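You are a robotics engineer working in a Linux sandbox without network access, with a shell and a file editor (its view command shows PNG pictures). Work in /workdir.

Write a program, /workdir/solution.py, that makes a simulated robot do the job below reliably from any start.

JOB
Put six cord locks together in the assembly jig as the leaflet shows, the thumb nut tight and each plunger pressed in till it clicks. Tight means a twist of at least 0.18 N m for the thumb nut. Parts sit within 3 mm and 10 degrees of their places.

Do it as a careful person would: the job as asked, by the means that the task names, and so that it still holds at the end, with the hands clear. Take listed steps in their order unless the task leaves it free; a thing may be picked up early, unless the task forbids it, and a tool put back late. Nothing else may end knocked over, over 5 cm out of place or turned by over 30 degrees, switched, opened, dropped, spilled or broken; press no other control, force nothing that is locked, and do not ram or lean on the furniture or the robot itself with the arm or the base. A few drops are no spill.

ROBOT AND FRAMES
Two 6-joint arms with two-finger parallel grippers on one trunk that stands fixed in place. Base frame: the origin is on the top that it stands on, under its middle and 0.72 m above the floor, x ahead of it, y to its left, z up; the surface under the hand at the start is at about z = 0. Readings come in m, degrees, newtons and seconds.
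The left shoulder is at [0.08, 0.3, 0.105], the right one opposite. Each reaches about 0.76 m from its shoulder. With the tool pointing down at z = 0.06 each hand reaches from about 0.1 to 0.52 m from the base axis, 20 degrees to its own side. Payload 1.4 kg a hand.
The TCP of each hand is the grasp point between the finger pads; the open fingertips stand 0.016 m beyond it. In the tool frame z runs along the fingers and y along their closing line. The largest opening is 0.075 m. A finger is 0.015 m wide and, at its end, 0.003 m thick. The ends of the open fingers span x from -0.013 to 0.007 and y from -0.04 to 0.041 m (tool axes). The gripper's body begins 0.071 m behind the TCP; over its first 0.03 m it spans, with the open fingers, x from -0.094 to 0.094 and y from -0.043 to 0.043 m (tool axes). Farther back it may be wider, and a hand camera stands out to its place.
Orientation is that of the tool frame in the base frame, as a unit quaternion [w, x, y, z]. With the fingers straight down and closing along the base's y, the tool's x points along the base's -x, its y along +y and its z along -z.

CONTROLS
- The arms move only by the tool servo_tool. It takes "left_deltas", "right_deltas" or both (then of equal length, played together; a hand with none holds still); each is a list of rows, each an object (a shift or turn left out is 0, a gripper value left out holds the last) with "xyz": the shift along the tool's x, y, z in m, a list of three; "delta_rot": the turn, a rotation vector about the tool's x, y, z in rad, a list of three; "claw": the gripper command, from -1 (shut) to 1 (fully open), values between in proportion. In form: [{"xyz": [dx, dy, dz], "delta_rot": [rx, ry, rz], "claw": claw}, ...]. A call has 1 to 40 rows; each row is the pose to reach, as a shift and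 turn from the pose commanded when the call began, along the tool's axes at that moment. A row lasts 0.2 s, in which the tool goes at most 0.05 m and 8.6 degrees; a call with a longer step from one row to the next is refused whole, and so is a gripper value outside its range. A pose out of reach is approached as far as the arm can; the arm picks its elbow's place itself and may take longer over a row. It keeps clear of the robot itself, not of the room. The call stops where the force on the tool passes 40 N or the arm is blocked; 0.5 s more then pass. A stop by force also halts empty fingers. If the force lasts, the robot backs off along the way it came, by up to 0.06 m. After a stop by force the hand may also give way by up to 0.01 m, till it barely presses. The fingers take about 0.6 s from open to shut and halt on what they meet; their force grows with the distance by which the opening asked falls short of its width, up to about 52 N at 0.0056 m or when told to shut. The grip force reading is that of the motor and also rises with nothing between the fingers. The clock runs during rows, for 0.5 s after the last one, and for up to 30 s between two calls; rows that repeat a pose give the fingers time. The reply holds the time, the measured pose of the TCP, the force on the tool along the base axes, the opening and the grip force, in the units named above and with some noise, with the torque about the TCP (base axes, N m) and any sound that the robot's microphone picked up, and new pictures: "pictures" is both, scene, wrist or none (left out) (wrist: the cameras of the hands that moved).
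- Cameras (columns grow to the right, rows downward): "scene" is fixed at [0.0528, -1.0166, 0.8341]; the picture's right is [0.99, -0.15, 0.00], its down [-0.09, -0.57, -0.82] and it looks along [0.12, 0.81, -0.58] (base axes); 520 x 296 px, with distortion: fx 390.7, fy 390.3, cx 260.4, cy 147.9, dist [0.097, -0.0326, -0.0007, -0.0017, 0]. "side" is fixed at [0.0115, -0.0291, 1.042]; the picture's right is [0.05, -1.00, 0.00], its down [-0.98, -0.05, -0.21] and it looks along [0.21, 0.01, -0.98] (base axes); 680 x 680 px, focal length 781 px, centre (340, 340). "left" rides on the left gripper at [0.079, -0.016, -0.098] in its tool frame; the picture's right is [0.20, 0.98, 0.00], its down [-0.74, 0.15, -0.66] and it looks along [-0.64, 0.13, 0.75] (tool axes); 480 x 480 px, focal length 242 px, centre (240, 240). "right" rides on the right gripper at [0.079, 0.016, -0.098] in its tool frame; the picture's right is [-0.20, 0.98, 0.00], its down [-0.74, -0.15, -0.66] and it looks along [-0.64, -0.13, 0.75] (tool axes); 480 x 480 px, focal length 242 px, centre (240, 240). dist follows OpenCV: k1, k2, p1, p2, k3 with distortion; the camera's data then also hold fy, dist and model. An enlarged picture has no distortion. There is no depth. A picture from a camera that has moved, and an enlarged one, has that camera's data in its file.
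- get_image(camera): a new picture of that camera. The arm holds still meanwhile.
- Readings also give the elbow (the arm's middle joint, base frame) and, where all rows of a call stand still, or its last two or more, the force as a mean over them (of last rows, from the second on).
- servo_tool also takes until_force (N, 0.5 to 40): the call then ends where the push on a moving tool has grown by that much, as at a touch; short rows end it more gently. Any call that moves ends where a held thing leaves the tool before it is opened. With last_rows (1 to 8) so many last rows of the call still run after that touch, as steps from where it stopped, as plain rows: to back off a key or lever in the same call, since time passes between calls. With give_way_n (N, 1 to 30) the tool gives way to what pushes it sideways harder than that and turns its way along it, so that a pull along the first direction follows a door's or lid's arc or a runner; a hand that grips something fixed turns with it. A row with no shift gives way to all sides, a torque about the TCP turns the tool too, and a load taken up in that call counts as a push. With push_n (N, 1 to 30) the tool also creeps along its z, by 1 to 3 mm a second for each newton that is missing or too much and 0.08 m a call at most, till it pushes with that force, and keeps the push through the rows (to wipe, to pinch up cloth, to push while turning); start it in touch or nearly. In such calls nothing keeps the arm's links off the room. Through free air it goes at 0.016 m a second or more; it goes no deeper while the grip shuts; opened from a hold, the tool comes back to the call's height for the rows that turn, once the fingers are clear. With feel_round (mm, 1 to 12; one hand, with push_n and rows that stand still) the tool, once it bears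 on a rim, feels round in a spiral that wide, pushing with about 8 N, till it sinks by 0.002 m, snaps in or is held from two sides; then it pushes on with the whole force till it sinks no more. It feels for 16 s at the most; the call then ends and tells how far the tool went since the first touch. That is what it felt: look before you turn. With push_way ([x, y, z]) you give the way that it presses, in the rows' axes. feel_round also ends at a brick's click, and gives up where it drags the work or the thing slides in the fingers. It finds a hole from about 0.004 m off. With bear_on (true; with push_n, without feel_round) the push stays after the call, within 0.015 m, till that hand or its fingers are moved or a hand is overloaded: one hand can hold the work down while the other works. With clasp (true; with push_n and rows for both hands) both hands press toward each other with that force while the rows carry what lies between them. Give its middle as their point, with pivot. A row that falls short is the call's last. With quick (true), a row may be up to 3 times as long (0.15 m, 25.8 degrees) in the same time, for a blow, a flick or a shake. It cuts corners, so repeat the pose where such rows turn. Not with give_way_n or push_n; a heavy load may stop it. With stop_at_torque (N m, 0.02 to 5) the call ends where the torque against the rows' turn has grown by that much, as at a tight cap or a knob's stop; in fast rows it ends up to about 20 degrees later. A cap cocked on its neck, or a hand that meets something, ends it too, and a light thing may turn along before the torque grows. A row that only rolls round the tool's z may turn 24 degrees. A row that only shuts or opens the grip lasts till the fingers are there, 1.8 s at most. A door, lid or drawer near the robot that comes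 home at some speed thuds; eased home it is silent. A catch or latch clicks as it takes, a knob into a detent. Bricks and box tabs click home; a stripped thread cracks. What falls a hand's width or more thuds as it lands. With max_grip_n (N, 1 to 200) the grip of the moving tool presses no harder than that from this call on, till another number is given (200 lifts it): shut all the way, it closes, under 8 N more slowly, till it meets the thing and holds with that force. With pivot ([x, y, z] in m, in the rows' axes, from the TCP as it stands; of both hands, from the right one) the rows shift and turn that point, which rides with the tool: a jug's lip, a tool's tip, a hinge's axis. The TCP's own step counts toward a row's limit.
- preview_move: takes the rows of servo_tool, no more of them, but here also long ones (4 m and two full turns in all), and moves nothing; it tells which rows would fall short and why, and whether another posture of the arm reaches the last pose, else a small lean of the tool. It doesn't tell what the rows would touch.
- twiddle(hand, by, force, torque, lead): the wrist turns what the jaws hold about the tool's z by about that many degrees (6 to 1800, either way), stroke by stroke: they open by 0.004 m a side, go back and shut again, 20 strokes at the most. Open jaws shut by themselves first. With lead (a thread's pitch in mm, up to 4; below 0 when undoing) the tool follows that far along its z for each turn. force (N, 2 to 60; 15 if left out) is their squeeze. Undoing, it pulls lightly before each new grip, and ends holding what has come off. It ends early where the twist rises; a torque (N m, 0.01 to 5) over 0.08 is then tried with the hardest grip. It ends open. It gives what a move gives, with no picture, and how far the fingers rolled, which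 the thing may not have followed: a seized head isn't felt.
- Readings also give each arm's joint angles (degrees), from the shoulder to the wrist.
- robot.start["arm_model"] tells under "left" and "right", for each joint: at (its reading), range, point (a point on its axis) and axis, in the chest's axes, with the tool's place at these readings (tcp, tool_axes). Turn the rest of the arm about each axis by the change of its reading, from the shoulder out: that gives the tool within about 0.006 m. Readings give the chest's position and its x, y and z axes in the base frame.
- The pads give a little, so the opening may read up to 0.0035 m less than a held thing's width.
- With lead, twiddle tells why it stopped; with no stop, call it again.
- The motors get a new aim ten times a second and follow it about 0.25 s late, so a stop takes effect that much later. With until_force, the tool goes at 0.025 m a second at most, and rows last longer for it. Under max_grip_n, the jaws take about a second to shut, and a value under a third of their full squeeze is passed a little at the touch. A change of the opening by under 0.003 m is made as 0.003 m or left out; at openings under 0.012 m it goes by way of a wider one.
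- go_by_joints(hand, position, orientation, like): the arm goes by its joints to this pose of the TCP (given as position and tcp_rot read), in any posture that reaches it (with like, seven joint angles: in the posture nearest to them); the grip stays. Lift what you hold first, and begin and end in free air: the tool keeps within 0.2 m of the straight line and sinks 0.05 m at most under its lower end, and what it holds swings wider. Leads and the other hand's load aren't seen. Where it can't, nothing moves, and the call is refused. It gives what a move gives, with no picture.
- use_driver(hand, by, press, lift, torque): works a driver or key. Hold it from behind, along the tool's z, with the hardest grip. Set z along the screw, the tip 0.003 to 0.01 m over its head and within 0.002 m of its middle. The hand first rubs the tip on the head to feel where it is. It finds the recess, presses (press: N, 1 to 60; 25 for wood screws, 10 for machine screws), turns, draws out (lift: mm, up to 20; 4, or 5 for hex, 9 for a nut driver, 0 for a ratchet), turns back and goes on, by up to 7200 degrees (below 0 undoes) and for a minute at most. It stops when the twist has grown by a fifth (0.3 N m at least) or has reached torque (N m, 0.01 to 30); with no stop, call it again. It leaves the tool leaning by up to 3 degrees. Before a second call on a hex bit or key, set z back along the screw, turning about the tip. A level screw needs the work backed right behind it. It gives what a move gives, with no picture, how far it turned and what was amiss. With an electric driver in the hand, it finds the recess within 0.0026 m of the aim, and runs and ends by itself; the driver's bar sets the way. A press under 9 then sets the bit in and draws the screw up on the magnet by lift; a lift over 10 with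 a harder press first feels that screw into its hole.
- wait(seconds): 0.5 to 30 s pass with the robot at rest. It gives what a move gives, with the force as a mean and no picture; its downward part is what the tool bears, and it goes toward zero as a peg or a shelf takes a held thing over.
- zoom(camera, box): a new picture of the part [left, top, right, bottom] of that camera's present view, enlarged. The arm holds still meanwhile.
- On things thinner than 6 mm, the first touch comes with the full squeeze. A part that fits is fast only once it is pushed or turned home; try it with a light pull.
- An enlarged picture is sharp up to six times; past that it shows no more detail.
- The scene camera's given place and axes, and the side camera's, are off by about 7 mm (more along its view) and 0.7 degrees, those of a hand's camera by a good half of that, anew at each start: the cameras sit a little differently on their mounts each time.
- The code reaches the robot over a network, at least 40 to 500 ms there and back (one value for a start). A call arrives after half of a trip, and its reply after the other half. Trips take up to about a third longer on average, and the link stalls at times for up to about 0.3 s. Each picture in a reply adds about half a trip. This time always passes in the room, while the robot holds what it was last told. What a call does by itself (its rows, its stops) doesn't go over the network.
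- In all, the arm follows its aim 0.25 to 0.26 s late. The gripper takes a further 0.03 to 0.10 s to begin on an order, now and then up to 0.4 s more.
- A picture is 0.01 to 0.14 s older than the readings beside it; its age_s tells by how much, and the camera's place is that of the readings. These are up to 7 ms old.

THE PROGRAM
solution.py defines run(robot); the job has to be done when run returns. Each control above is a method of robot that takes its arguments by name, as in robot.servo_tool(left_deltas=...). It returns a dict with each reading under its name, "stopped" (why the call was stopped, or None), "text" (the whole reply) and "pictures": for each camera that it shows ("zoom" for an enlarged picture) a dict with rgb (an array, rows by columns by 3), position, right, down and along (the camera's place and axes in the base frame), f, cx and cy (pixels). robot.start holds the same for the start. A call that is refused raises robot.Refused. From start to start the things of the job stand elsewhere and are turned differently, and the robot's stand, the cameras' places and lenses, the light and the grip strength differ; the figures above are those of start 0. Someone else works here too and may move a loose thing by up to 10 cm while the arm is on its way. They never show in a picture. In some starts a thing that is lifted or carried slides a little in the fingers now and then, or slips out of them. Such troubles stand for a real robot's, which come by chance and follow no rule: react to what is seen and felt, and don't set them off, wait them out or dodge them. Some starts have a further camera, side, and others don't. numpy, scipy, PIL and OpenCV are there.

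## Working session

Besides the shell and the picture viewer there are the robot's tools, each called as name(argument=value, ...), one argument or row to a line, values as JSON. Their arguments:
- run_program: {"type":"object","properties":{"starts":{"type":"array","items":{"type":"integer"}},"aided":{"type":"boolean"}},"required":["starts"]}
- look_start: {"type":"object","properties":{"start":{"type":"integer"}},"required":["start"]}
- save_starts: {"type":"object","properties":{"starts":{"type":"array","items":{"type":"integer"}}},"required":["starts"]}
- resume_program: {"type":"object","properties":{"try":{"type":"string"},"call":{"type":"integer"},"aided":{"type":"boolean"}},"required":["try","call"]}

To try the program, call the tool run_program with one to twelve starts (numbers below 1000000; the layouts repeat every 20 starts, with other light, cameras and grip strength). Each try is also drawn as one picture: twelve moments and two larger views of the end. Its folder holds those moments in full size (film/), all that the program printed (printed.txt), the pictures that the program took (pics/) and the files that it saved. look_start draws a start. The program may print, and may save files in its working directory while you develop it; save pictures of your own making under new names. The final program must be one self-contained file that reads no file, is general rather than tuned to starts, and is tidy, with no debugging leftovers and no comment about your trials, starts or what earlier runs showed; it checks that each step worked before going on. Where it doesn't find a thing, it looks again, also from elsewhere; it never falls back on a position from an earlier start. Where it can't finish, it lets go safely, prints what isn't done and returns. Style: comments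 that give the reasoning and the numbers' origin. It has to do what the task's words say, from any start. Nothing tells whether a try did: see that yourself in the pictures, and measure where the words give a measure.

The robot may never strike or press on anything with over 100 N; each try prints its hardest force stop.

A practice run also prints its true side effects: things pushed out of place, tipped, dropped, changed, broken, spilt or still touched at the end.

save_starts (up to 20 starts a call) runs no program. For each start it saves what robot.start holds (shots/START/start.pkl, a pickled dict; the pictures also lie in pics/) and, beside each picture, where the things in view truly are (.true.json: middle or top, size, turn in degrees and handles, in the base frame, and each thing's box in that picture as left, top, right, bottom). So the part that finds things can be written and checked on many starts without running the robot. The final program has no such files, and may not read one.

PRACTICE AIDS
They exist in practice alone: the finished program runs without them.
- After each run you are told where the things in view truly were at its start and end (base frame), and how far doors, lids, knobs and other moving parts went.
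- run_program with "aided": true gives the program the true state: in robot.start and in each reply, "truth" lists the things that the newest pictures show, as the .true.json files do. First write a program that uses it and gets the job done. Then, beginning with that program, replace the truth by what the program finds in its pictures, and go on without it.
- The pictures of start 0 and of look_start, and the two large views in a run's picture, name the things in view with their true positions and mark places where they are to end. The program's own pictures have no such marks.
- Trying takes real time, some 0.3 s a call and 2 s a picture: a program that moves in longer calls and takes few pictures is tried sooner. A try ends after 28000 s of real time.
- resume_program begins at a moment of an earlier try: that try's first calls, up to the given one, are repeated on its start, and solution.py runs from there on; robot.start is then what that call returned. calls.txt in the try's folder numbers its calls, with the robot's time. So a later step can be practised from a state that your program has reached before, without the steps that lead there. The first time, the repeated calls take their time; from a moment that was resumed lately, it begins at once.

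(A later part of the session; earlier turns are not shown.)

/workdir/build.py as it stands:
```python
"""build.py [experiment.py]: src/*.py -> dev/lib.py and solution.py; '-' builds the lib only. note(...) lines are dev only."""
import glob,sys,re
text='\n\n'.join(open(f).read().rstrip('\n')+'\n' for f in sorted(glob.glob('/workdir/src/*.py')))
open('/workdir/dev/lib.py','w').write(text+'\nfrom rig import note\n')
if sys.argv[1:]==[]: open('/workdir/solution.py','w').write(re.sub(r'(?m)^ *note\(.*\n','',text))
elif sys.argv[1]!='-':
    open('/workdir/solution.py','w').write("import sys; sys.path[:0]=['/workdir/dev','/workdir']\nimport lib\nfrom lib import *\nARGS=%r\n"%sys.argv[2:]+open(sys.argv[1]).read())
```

```bash
cd /workdir && cat src/a_head.py src/b_geometry.py src/c_body.py; sed '/def locate/,$d' src/f_calib.py
```

```text
"""Puts six ball cord locks together in the assembly jig, in the order of the leaflet:
balls, keeper bar, thumb nut, springs, plungers.

Lengths are in mm and angles in rad; metres appear only in calls to the robot. A pose is a
4 x 4 matrix, and most functions take whole stacks of them. The bench top is z = 0.
"""
import itertools
import re
from collections import namedtuple
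from contextlib import suppress
from functools import cache

import cv2
import numpy as np
from scipy.ndimage import gaussian_filter1d
from scipy.spatial.transform import Rotation

DEG = np.pi / 180
X, Y, Z = np.eye(3)
# ---------------------------------------------------------------------------------------------
# Geometry
# ---------------------------------------------------------------------------------------------

def pose(rotation=np.eye(3), place=(0, 0, 0)):
    place = np.asarray(place, float)
    result = np.zeros(np.broadcast_shapes(rotation.shape[:-2], place.shape[:-1]) + (4, 4))
    result[..., :3, :3], result[..., :3, 3], result[..., 3, 3] = rotation, place, 1
    return result


def shift(place):
    return pose(place=place)


def turn(axis, angle, through=(0, 0, 0)):
    """A turn about a unit axis through a point (Rodrigues' formula)."""
    cross = np.cross(np.eye(3), axis)
    angle = np.asarray(angle, float)[..., None, None]
    rotation = np.eye(3) + np.sin(angle) * cross + (1 - np.cos(angle)) * (cross @ cross)
    return pose(rotation, through - rotation @ np.asarray(through, float))


def nudge(six):
    """The pose given by a rotation vector and a shift."""
    return pose(Rotation.from_rotvec(six[..., :3]).as_matrix(), six[..., 3:])


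def flat(x, y, yaw, z=0):
    return shift(np.stack(np.broadcast_arrays(x, y, z), -1)) @ turn(Z, yaw)


def inverse(poses):
    back = np.swapaxes(poses[..., :3, :3], -1, -2)
    return pose(back, -(back @ poses[..., :3, 3:])[..., 0])


def origin(poses):
    return poses[..., :3, 3]


def carry(poses, points):
    return np.atleast_2d(points) @ np.swapaxes(poses[..., :3, :3], -1, -2) + poses[..., None, :3, 3]


def rotation_vector(poses):
    return Rotation.from_matrix(poses[..., :3, :3]).as_rotvec()


def yaw_of(poses):
    return np.arctan2(poses[..., 1, 0], poses[..., 0, 0])


def tilt_of(poses):
    return np.arccos(np.clip(poses[..., 2, 2], -1, 1))


def length(vectors):
    return np.sqrt(np.einsum('...i,...i', vectors, vectors))


def unit(vectors):
    return vectors / np.maximum(length(vectors), 1e-12)[..., None]


def grid(*axes):
    """All combinations of the values, one flat array for each axis."""
    return [a.ravel() for a in np.meshgrid(*axes, indexing='ij')]


def between(first, last, count):
    """So many even steps of a straight move; the first pose is left out."""
    share = np.arange(1, count + 1)[:, None] / count
    change = inverse(first) @ last
    return first @ nudge(share * np.r_[rotation_vector(change), origin(change)])


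# The arm with all joints at zero, seen from its foot (from robot.start["arm_model"]): yaw, three
# pitch joints, the wrist's side swing and the roll. The limits lie 2 degrees inside the ranges,
# but the shoulder leans back only half way: nothing looks behind the robot.
SIDE = {'left': 1, 'right': -1}
JOINT_AXES = np.array([Z, Y, Y, Y, X, Z])
JOINT_POINTS = np.array([[0, 0, 0], [20, 0, 105], [20, 0, 369],
                         [265, 0, 429], [265, 0, 355], [265, 0, 355.]])
TOOL_DOWN = pose(np.diag([-1., 1, -1]))
TOOL_AT_ZERO = shift([221, 0, 188.75]) @ TOOL_DOWN
LOWEST = np.array([-148, -44, -88, -178, -88, -118]) * DEG
HIGHEST = np.array([148, 118, 85, -2, 88, 118]) * DEG


def link_poses(joints):
    """How each of the six links has moved from its place at zero."""
    turns = [turn(axis, joints[..., k], JOINT_POINTS[k]) for k, axis in enumerate(JOINT_AXES)]
    return list(itertools.accumulate(turns, np.matmul))


def forward(joints):
    return link_poses(joints)[-1] @ TOOL_AT_ZERO


def backward(tools):
    """Joint angles (elbow up) for tool poses seen from the arm's foot; NaN where out of reach."""
    wrist = carry(tools @ inverse(TOOL_AT_ZERO), JOINT_POINTS[4])[..., 0, :]
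    yaw = np.arctan2(wrist[..., 1], wrist[..., 0])
    rest = turn(Z, -yaw) @ tools @ TOOL_DOWN
    pitch = np.arctan2(rest[..., 0, 2], rest[..., 2, 2])
    swing = -np.arcsin(np.clip(rest[..., 1, 2], -1, 1))
    roll = np.arctan2(rest[..., 1, 0], rest[..., 1, 1])
    upper, fore, drop = np.diff(JOINT_POINTS[1:5], axis=0)
    out = length(wrist[..., :2]) - JOINT_POINTS[1, 0] - drop[2] * np.sin(pitch)
    up = wrist[..., 2] - JOINT_POINTS[1, 2] - drop[2] * np.cos(pitch)
    a, b = length(upper), length(fore)
    cosine = (out ** 2 + up ** 2 - a * a - b * b) / (2 * a * b)
    bend = np.arccos(np.where(abs(cosine) <= 1, cosine, np.nan))
    shoulder = np.arctan2(out, up) - np.arctan2(b * np.sin(bend), a + b * np.cos(bend))
    elbow = bend - np.arctan2(fore[0], fore[2])
    return np.stack([yaw, shoulder, elbow, pitch - shoulder - elbow, swing, roll], -1)


def joint_room(joints):
    """How far the nearest joint is from its limit, or the elbow from straight (at -76 degrees).
    A wall can stand 195 mm beside an arm, so its bulky elbow leans out by 110 mm at most."""
    room = np.minimum(joints - LOWEST, HIGHEST - joints).min(-1)
    lean = (264 * np.sin(-joints[..., 1]) - 20) * abs(np.sin(joints[..., 0]))
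    return np.nan_to_num(np.min([room, (joints[..., 2] + 76 * DEG) / 5, (110 - lean) / 264], 0), nan=-1)
# ---------------------------------------------------------------------------------------------
# The robot's shape, as balls (x, y, z, radius) that were laid over enlarged pictures of it
# ---------------------------------------------------------------------------------------------

TIP = 16            # the fingertips stand this far beyond the TCP
TIP_HALF = 6.5      # half the width of a finger's end
WIDEST = 75


def beads(first, last, radius):
    """A row of overlapping balls."""
    count = int(length(np.subtract(last, first)) / max(1.3 * radius, 2.5)) + 2
    return np.c_[np.linspace(first, last, count), np.full(count, radius)]


def moved(poses, balls):
    centres = carry(poses, balls[:, :3])
    return np.concatenate([centres, np.broadcast_to(balls[:, 3:], centres.shape[:-1] + (1,))], -1)


def separation(some, others):
    """The narrowest gap between two sets of balls."""
    apart = length(some[..., :, None, :3] - others[..., None, :, :3])
    return (apart - some[..., :, None, 3] - others[..., None, :, 3]).min((-1, -2))


def finger_shape():
    """A wedge: straight on the camera's side, slanting at 43 degrees to a heel on the other."""
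    rows = []
    for back in (1.4, 3.5, 6, 9, 12, 16, 20, 25, 31, 38, 47, 56, 66):
        radius = np.interp(back, [0, 23, 66], [1.4, 3.3, 13])
        heel = -TIP_HALF - back * np.tan(43 * DEG) + 1.37 * radius
        rows.append(beads([TIP_HALF - radius, radius, TIP - back], [heel, radius, TIP - back],
                          radius))
    return np.vstack(rows + [beads([-95, 6, -54], [-95, 18, -54], 6)])


FINGER = finger_shape()
UPPER_ARM = np.vstack([beads([0, 0, 0], [0, 0, 45], 48), beads([20, 0, 105], [20, 0, 369], 42)])
FOREARM = beads([45, 0, 415], [265, 0, 429], 40)
WRIST = beads([265, 0, 355], [312, 0, 355], 40)


def fingers(gap):
    one = FINGER + [0, gap / 2, 0, 0]
    return np.vstack([one, one * [1, -1, 1, 1]])


def palm():
    slides = [beads([x, -32, -70], [x, 32, -70], 21) for x in (-80, -56, -32, -8)]
    return np.vstack(slides + [beads([-44, 0, -105], [-44, 0, -166], 35)])


def camera_stalk(side):
    return np.vstack([beads([-10, 0, -115], [70, -15 * side, -112], 9), [88, -17 * side, -108, 21]])
# ---------------------------------------------------------------------------------------------
# Calibration: the arms' errors and the places of the jig and the two trays, solved together
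# ---------------------------------------------------------------------------------------------

# Width, length and height of what is fixed to the bench, measured in pictures from all sides.
FIXTURES = {'jig': (52, 280, 16), 'ball tray': (44, 224, 9), 'plunger tray': (76, 216, 8)}
# The middle of what a hand's camera sees of the last 1.2 mm of each open finger.
TIP_MARKS = {side: np.array([5.4, side * (WIDEST / 2 + 1.4), 15.3]) for side in (1, -1)}
# The part of the bench that is mapped: all that the arms can reach.
MAP_CORNER, MAP_SIZE = np.array([-70, -560]), np.array([700, 1120])


@cache
def map_points(cell, height):
    x, y = np.meshgrid(*(np.arange(0, size, cell, np.float32) for size in MAP_SIZE))
    return np.dstack([x + MAP_CORNER[0], y + MAP_CORNER[1], np.full_like(x, height)])


def paleness(view):
    """Near 1 on the aluminium jig and the cream trays, which are redder than the mat and bright."""
    red, _, light = view.tints(1)
    return ramp(red, .08, .18) * ramp(red, .6, .45) * ramp(light, -.45, -.2)


def creaminess(view):
    """Tells the trays (red exceeds blue by 0.23) from the jig (by 0.09)."""
    red, blue, _ = view.tints(1)
    return ramp(red - blue, .12, .18)


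def greenness(view):
    """Near 1 on the mat, in light or shade."""
    red, blue, _ = view.tints()
    return ramp(np.hypot(red, blue), .16, .08)


def blueness(view):
    """Near 1 on the keeper bar."""
    red, blue, _ = view.tints()
    return ramp(blue, .3, .45) * ramp(red, -.15, -.3)


def top_view(views, images, points):
    """The mean of the images at these points; near views count more."""
    total = weights = 1e-9
    for view, image in zip(views, images):
        pixels = view.pixels(points)
        weight = sample(view.open_part(3), pixels) * (250 / length(points - origin(view.camera))) ** 4
        total, weights = total + weight * sample(image, pixels), weights + weight
    return (total / (weights + .01)).astype(np.float32)


def best_rectangle(thing, ground, cell, width, long):
    """Where two top views best show a rectangle with ground on every side: (score, x, y, yaw)."""
    side = int(length(MAP_SIZE) / cell)
    across, along = (2 * round(size / cell / 2 - .5) + 1 for size in (width, long))
    found = []
    for yaw in np.arange(-90, 90, 1.5) * DEG:
        frame = flat(*(MAP_SIZE / 2 / cell), yaw) @ shift([-side / 2, -side / 2, 0])
        inside, around = (cv2.warpAffine(plan, frame[:2, [0, 1, 3]], (side, side),
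                                         flags=cv2.WARP_INVERSE_MAP | cv2.INTER_LINEAR)
                          for plan in (thing, ground))
        scores = cv2.blur(inside, (across, along)) ** 2
        for axis, size, strip in ((1, across, (3, along)), (0, along, (across, 3))):
            beside = .25 + .75 * cv2.blur(around, strip)
            scores *= np.sqrt(np.roll(beside, size // 2 + 2, axis) * np.roll(beside, -(size // 2) - 2, axis))
        _, score, _, at = cv2.minMaxLoc(scores)
        found.append((score, *(MAP_CORNER + cell * carry(frame, [*at, 0])[0, :2]), yaw))
    return max(found)


def top_rim(width, long, height, spacing=6):
    """Points round a block's top, with the way along the rim at each."""
    corners = np.array([[1, -1], [1, 1], [-1, 1], [-1, -1], [1, -1]]) * [width / 2, long / 2]
    points, tangents = [], []
    for first, last in zip(corners, corners[1:]):
        along = unit(last - first)
        count = max(int(length(last - first) / spacing), 14)
        points.append(np.c_[np.linspace(first + 4 * along, last - 4 * along, count), [height] * count])
        tangents.append(np.tile(np.r_[along, 0], (count, 1)))
    return np.vstack(points), np.vstack(tangents)


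def tip_direction(close_ups, side):
    """The direction (camera frame) to an open fingertip's mark. In close-ups from several postures
    the grey finger stays put, while all around it shows the green mat in at least one."""
    view = close_ups[0]
    greens = np.array([smooth(each.rgb @ [-1., 1, 0], 1) for each in close_ups])
    mat = np.percentile(np.percentile(greens, 70, axis=0), 60)
    green = window = cv2.normalize(np.minimum(greens.max(0), mat), None, 0, 255, cv2.NORM_MINMAX, cv2.CV_8U)
    ends = view.pixels(carry(view.tool, [[6, side * 39, TIP - 5], [6, side * 39, TIP]]))
    outward = unit(ends[1] - ends[0])
    for _ in range(2):      # the second threshold is taken from right around the tip
        grey = green < cv2.threshold(window, 0, 1, cv2.THRESH_OTSU)[0]
        _, labels, stats, _ = cv2.connectedComponentsWithStats(grey.astype(np.uint8))
        finger = np.argwhere(labels == 1 + stats[1:, cv2.CC_STAT_AREA].argmax())[:, ::-1]
        mark = finger[finger @ outward > (finger @ outward).max() - 12].mean(0)
        window = cv2.getRectSubPix(green, (60, 60), tuple(mark - 15 * outward))
    return (mark - view.centre) / view.focal


class Calibration:
    def __init__(self, arms, views, close_ups):
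        self.arms, self.views = arms, views
        self.tips = {(arm, side): tip_direction(some, side) for (arm, side), some in close_ups.items()}
        self.places = None      # x, y and yaw of each fixture
        self.blooms = np.zeros(len(arms))   # how far bright things spread in each camera (pixels)

    @property
    def fixtures(self):
        return dict(zip(FIXTURES, flat(*self.places.T)))

    def find_fixtures(self, pale):
        """Rough places from top views. Each tray fits over the other in part, so they are sought
        in both orders, with the first one wiped out."""
        views, points = self.views, map_points(4, 10)
        cream = top_view(views, (image * creaminess(view) for view, image in zip(views, pale)), points)
        grey = top_view(views, pale, points) - cream
        ground = top_view(views, map(greenness, views), map_points(4, 5))

        def find(*trays):
            found, left = {'jig': best_rectangle(grey, ground, 4, *FIXTURES['jig'][:2])}, cream.copy()
            for name in trays:
                size = np.array(FIXTURES[name][:2])
                found[name] = best_rectangle(left, 1 - cream - grey, 4, *size)
                local = carry(inverse(flat(*found[name][1:])), points)
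                left[(abs(local[..., :2]) < size / 2 + 6).all(-1)] = 0
            return np.array([found[name] for name in FIXTURES])

        best = max(find('ball tray', 'plunger tray'), find('plunger tray', 'ball tray'),
                   key=lambda rows: rows[:, 0].prod())
        note('fixtures', 0, best[:, 0])
        if best[:, 0].min() < .1:
            raise Trouble("the jig or a tray isn't to be seen")
        self.places = best[:, 1:]

    def jig_slip(self):
        """How far the jig lies along itself from where it is taken to be. Its tabs can pass for
        its ends, so this goes by where the mat begins beside them."""
        long = FIXTURES['jig'][1]
        x, y = np.meshgrid(np.r_[-23:-14, 15:24], np.arange(-200, 201))
        points = carry(self.fixtures['jig'], np.dstack([x, y, 0 * x + FIXTURES['jig'][2]]))
        mat = top_view(self.views, map(greenness, self.views), points)
        slope = gaussian_filter1d(mat.mean(1), 1, order=1)
        return (slope[long:] - slope[:-long]).argmax() + long / 2 - 200

    def match_rims(self, view, pale, reach):
        """Rows of: fixture, point on it (3), where its edge is seen (2), the edge's normal (2)."""
        rows, clear = [], view.open_part(1 + reach / 3)
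        for k, (size, place) in enumerate(zip(FIXTURES.values(), self.fixtures.values())):
            local, tangents = top_rim(*size)
            points = carry(place, local)
            pixels, normals = view.pixels(points), view.normals(points, tangents @ place[:3, :3].T)
            if reach > 4:
                offsets, rise = steepest_rise(-smooth(pale, reach / 8), pixels, normals, reach)
                good = rise > .8 / (reach + 8)
            else:
                offsets, rise = steepest_rise(-view.rgb[..., 0].astype('f'), pixels, normals, reach)
                # The foot of a side wall that shows only narrowly would blur into the rim.
                wall = ((view.pixels(points * [1, 1, 0]) - pixels) * normals).sum(1)
                good = (rise > 5) & ((wall < 0) | (wall > reach + 2))
            seen = pixels + offsets[:, None] * normals
            good &= (sample(clear, seen) == 1) & (sample(pale, seen - 3 * normals) > .5)
            good &= length(points - origin(view.camera)) < 450
            rows.append(np.c_[np.full(len(local), k), local, seen, normals][good])
        return np.vstack(rows)

    def adjust(self, matches, noise):
        """One step of the joint fit. Returns the edges' median misfit in pixels."""
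        views, rows = self.views, np.vstack(matches)
        owner = np.repeat(np.arange(len(views)), [len(m) for m in matches])
        hand = np.array([self.arms.index(view.arm) for view in views])
        joints = np.array([view.joints for view in views])
        focals = np.array([view.focal for view in views])[owner, None]
        cuts = np.cumsum([len(USUAL_ERRORS)] * 2 + [self.places.size, 2])

        def misfits(unknowns):
            *errors, places, blooms, plays = np.split(unknowns, cuts)
            cameras, marks = np.zeros((len(views), 4, 4)), []
            for k, arm in enumerate(self.arms):
                mount, own = arm.mount(errors[k]), hand == k
                cameras[own] = arm.tool_at((joints + np.outer(plays, np.eye(6)[0]))[own], errors[k]) @ mount
                for side, mark in TIP_MARKS.items():
                    x, y, z = carry(inverse(mount), mark)[0]
                    marks += list((np.array([x, y]) / z - self.tips[arm, side]) * arm.focal)
            relative = inverse(cameras)[:, None] @ flat(*places.reshape(-1, 3).T)
            relative = relative[owner, rows[:, 0].astype(int)]
            seen = np.einsum('nij,nj->ni', relative[:, :3, :3], rows[:, 1:4]) + origin(relative)
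            pixels = focals * seen[:, :2] / seen[:, 2:] + (PICTURE - 1) / 2
            edges = ((pixels - rows[:, 4:6]) * rows[:, 6:8]).sum(1) + blooms[hand[owner]]
            return np.r_[edges, np.tile(marks, 30)] / noise     # a close-up is worth many edges

        rest = np.r_[self.places.ravel(), self.blooms, np.zeros(len(views))]
        unknowns = solve(misfits, np.r_[self.arms[0].errors, self.arms[1].errors, rest],
                         np.r_[USUAL_ERRORS, USUAL_ERRORS, rest],
                         np.r_[ERROR_SPREAD, ERROR_SPREAD, [50, 50, .3] * len(FIXTURES), .3, .3,
                               np.full(len(views), YAW_PLAY)], rounds=5)
        self.arms[0].errors, self.arms[1].errors, places, self.blooms, plays = np.split(unknowns, cuts)
        self.places = places.reshape(-1, 3)
        for view, play in zip(views, plays):
            view.place(play)
        return np.median(abs(misfits(unknowns))) * noise

    def fit(self):
        """Matches the fixtures' rims in all views, first loosely and then ever more tightly."""
        pale = [paleness(view) for view in self.views]
        self.find_fixtures(pale)
        for reach in (24, 16, 8, 5, 3, 2, 2):
            if reach == 5:
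                self.places[0, :2] += self.fixtures['jig'][:2, 1] * self.jig_slip()
            matches = [self.match_rims(view, image, reach) for view, image in zip(self.views, pale)]
            misfit = self.adjust(matches, reach / 6)
        rows = np.vstack(matches)
        halves = np.array(list(FIXTURES.values()))[rows[:, 0].astype(int), :2] / 2
        sides = np.c_[rows[:, 0], np.trunc(rows[:, 1:3] / halves) + 1]
        _, per_side = np.unique(sides, axis=0, return_counts=True)
        note('sides', misfit, per_side)
        if misfit > .3 or (per_side >= 6).sum() < 4 * len(FIXTURES) or abs(self.jig_slip()) > 2:
            raise Trouble("the pictures don't agree on where the jig and the trays are")
        if any(length(arm.errors[HAND]) > 5 for arm in self.arms):
            raise Trouble("the fingertips aren't seen where they can be")
```

```bash
cd /workdir && grep -h "ABORT" runs/0[4-7]*/printed.txt | sort | uniq -c; grep -l Traceback runs/0[4-7]*/log.txt runs/0[4-7]*/printed.txt; cat exp/drop.py; grep -h "slipped out" runs/0{4[89],5[0-6],58,65,70}_*/log.txt 2>/dev/null | wc -l; du -sh runs/06[58]* runs/070* 2>/dev/null | sort -h | tail -2; df -h . | tail -1
```

```text
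     19 ABORT SystemError('time cap')
runs/042_start221/log.txt
runs/042_start228/log.txt
runs/044_start226/log.txt
runs/044_start227/log.txt
runs/044_start228/log.txt
runs/044_start234/log.txt
runs/050_start3014/log.txt
runs/053_start214521/log.txt
runs/053_start225005/log.txt
runs/054_start225005/log.txt
runs/040_start212/printed.txt
runs/066_start7054/printed.txt
from rig import *
import resource,traceback
def run(robot):
    t0=time.time();lib.print=lambda s:None if s.startswith('Having') else print(s[:300])
    start=int(os.getcwd().split('start')[-1]);rng=np.random.default_rng(start)
    left=dict([{'keeper bar':1,'thumb nut':2,'spring':1,'plunger':1},{'spring':3,'plunger':1},{'plunger':4},{'ball':3,'thumb nut':1}][start//20%4])
    pick=lib.Carry.pick;last=[None]
    def pick2(s):
        pick(s);S=s.scene
        if not left.get(s.shape.name) or not s.move.last or s.part.failures>=1 and s.shape.name not in('keeper bar','thumb nut'): return
        for k in range(30):
            name=rng.choice(['jig','jig','jig','jig','ball tray','plunger tray']);w,l,h=lib.FIXTURES[name]
            p=lib.carry(S.fixtures[name],[rng.uniform(-w/2-5,w/2+5),rng.uniform(-l/2,l/2),0])[0];p[2]=rng.uniform(58,75) if name=='jig' else rng.uniform(35,60)
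            T=lib.pose(s.move.release[:3,:3],p)
            if s.shape is lib.BAR: T=lib.between(s.arm.tool@s.held,s.move.release,20)[rng.integers(3,19)];T[2,3]=rng.uniform(62,75);T=T@lib.turn(lib.Z,rng.uniform(-.3,.3))
            try: s.go_over(T)
            except lib.Trouble as e:
                if 'slipped' in str(e): raise
                continue
            left[s.shape.name]-=1;note('DROP',s.shape.name,name,lib.origin(T),lib.carry(lib.inverse(S.fixtures[name]),lib.origin(T))[0]);NT.clear()
            s.arm.set_fingers(s.arm.gap+8);s.arm.set_fingers(0,20)
            raise lib.Trouble('dropped for practice')
    lib.Carry.pick=pick2
    try: lib.run(Spy(robot))
    except Exception as e: print('ABORT',repr(e));open('log.txt','a').write(traceback.format_exc() if 'time cap' not in repr(e) else '')
    print('left',sum(left.values()),'real %.0f cpu %.0f'%(time.time()-t0,time.process_time()))
21
490M	runs/065_start7071
492M	runs/065_start7054
/dev/vda        252G   40G   43G  49% /
```

```bash
cd /workdir && rm -rf runs/068_*/pics runs/065_*/pics runs/070_*/pics && python3 build.py && cp solution.py dev/clean_070.py && python3 build.py exp/drop.py
```

```text
(no output)
```

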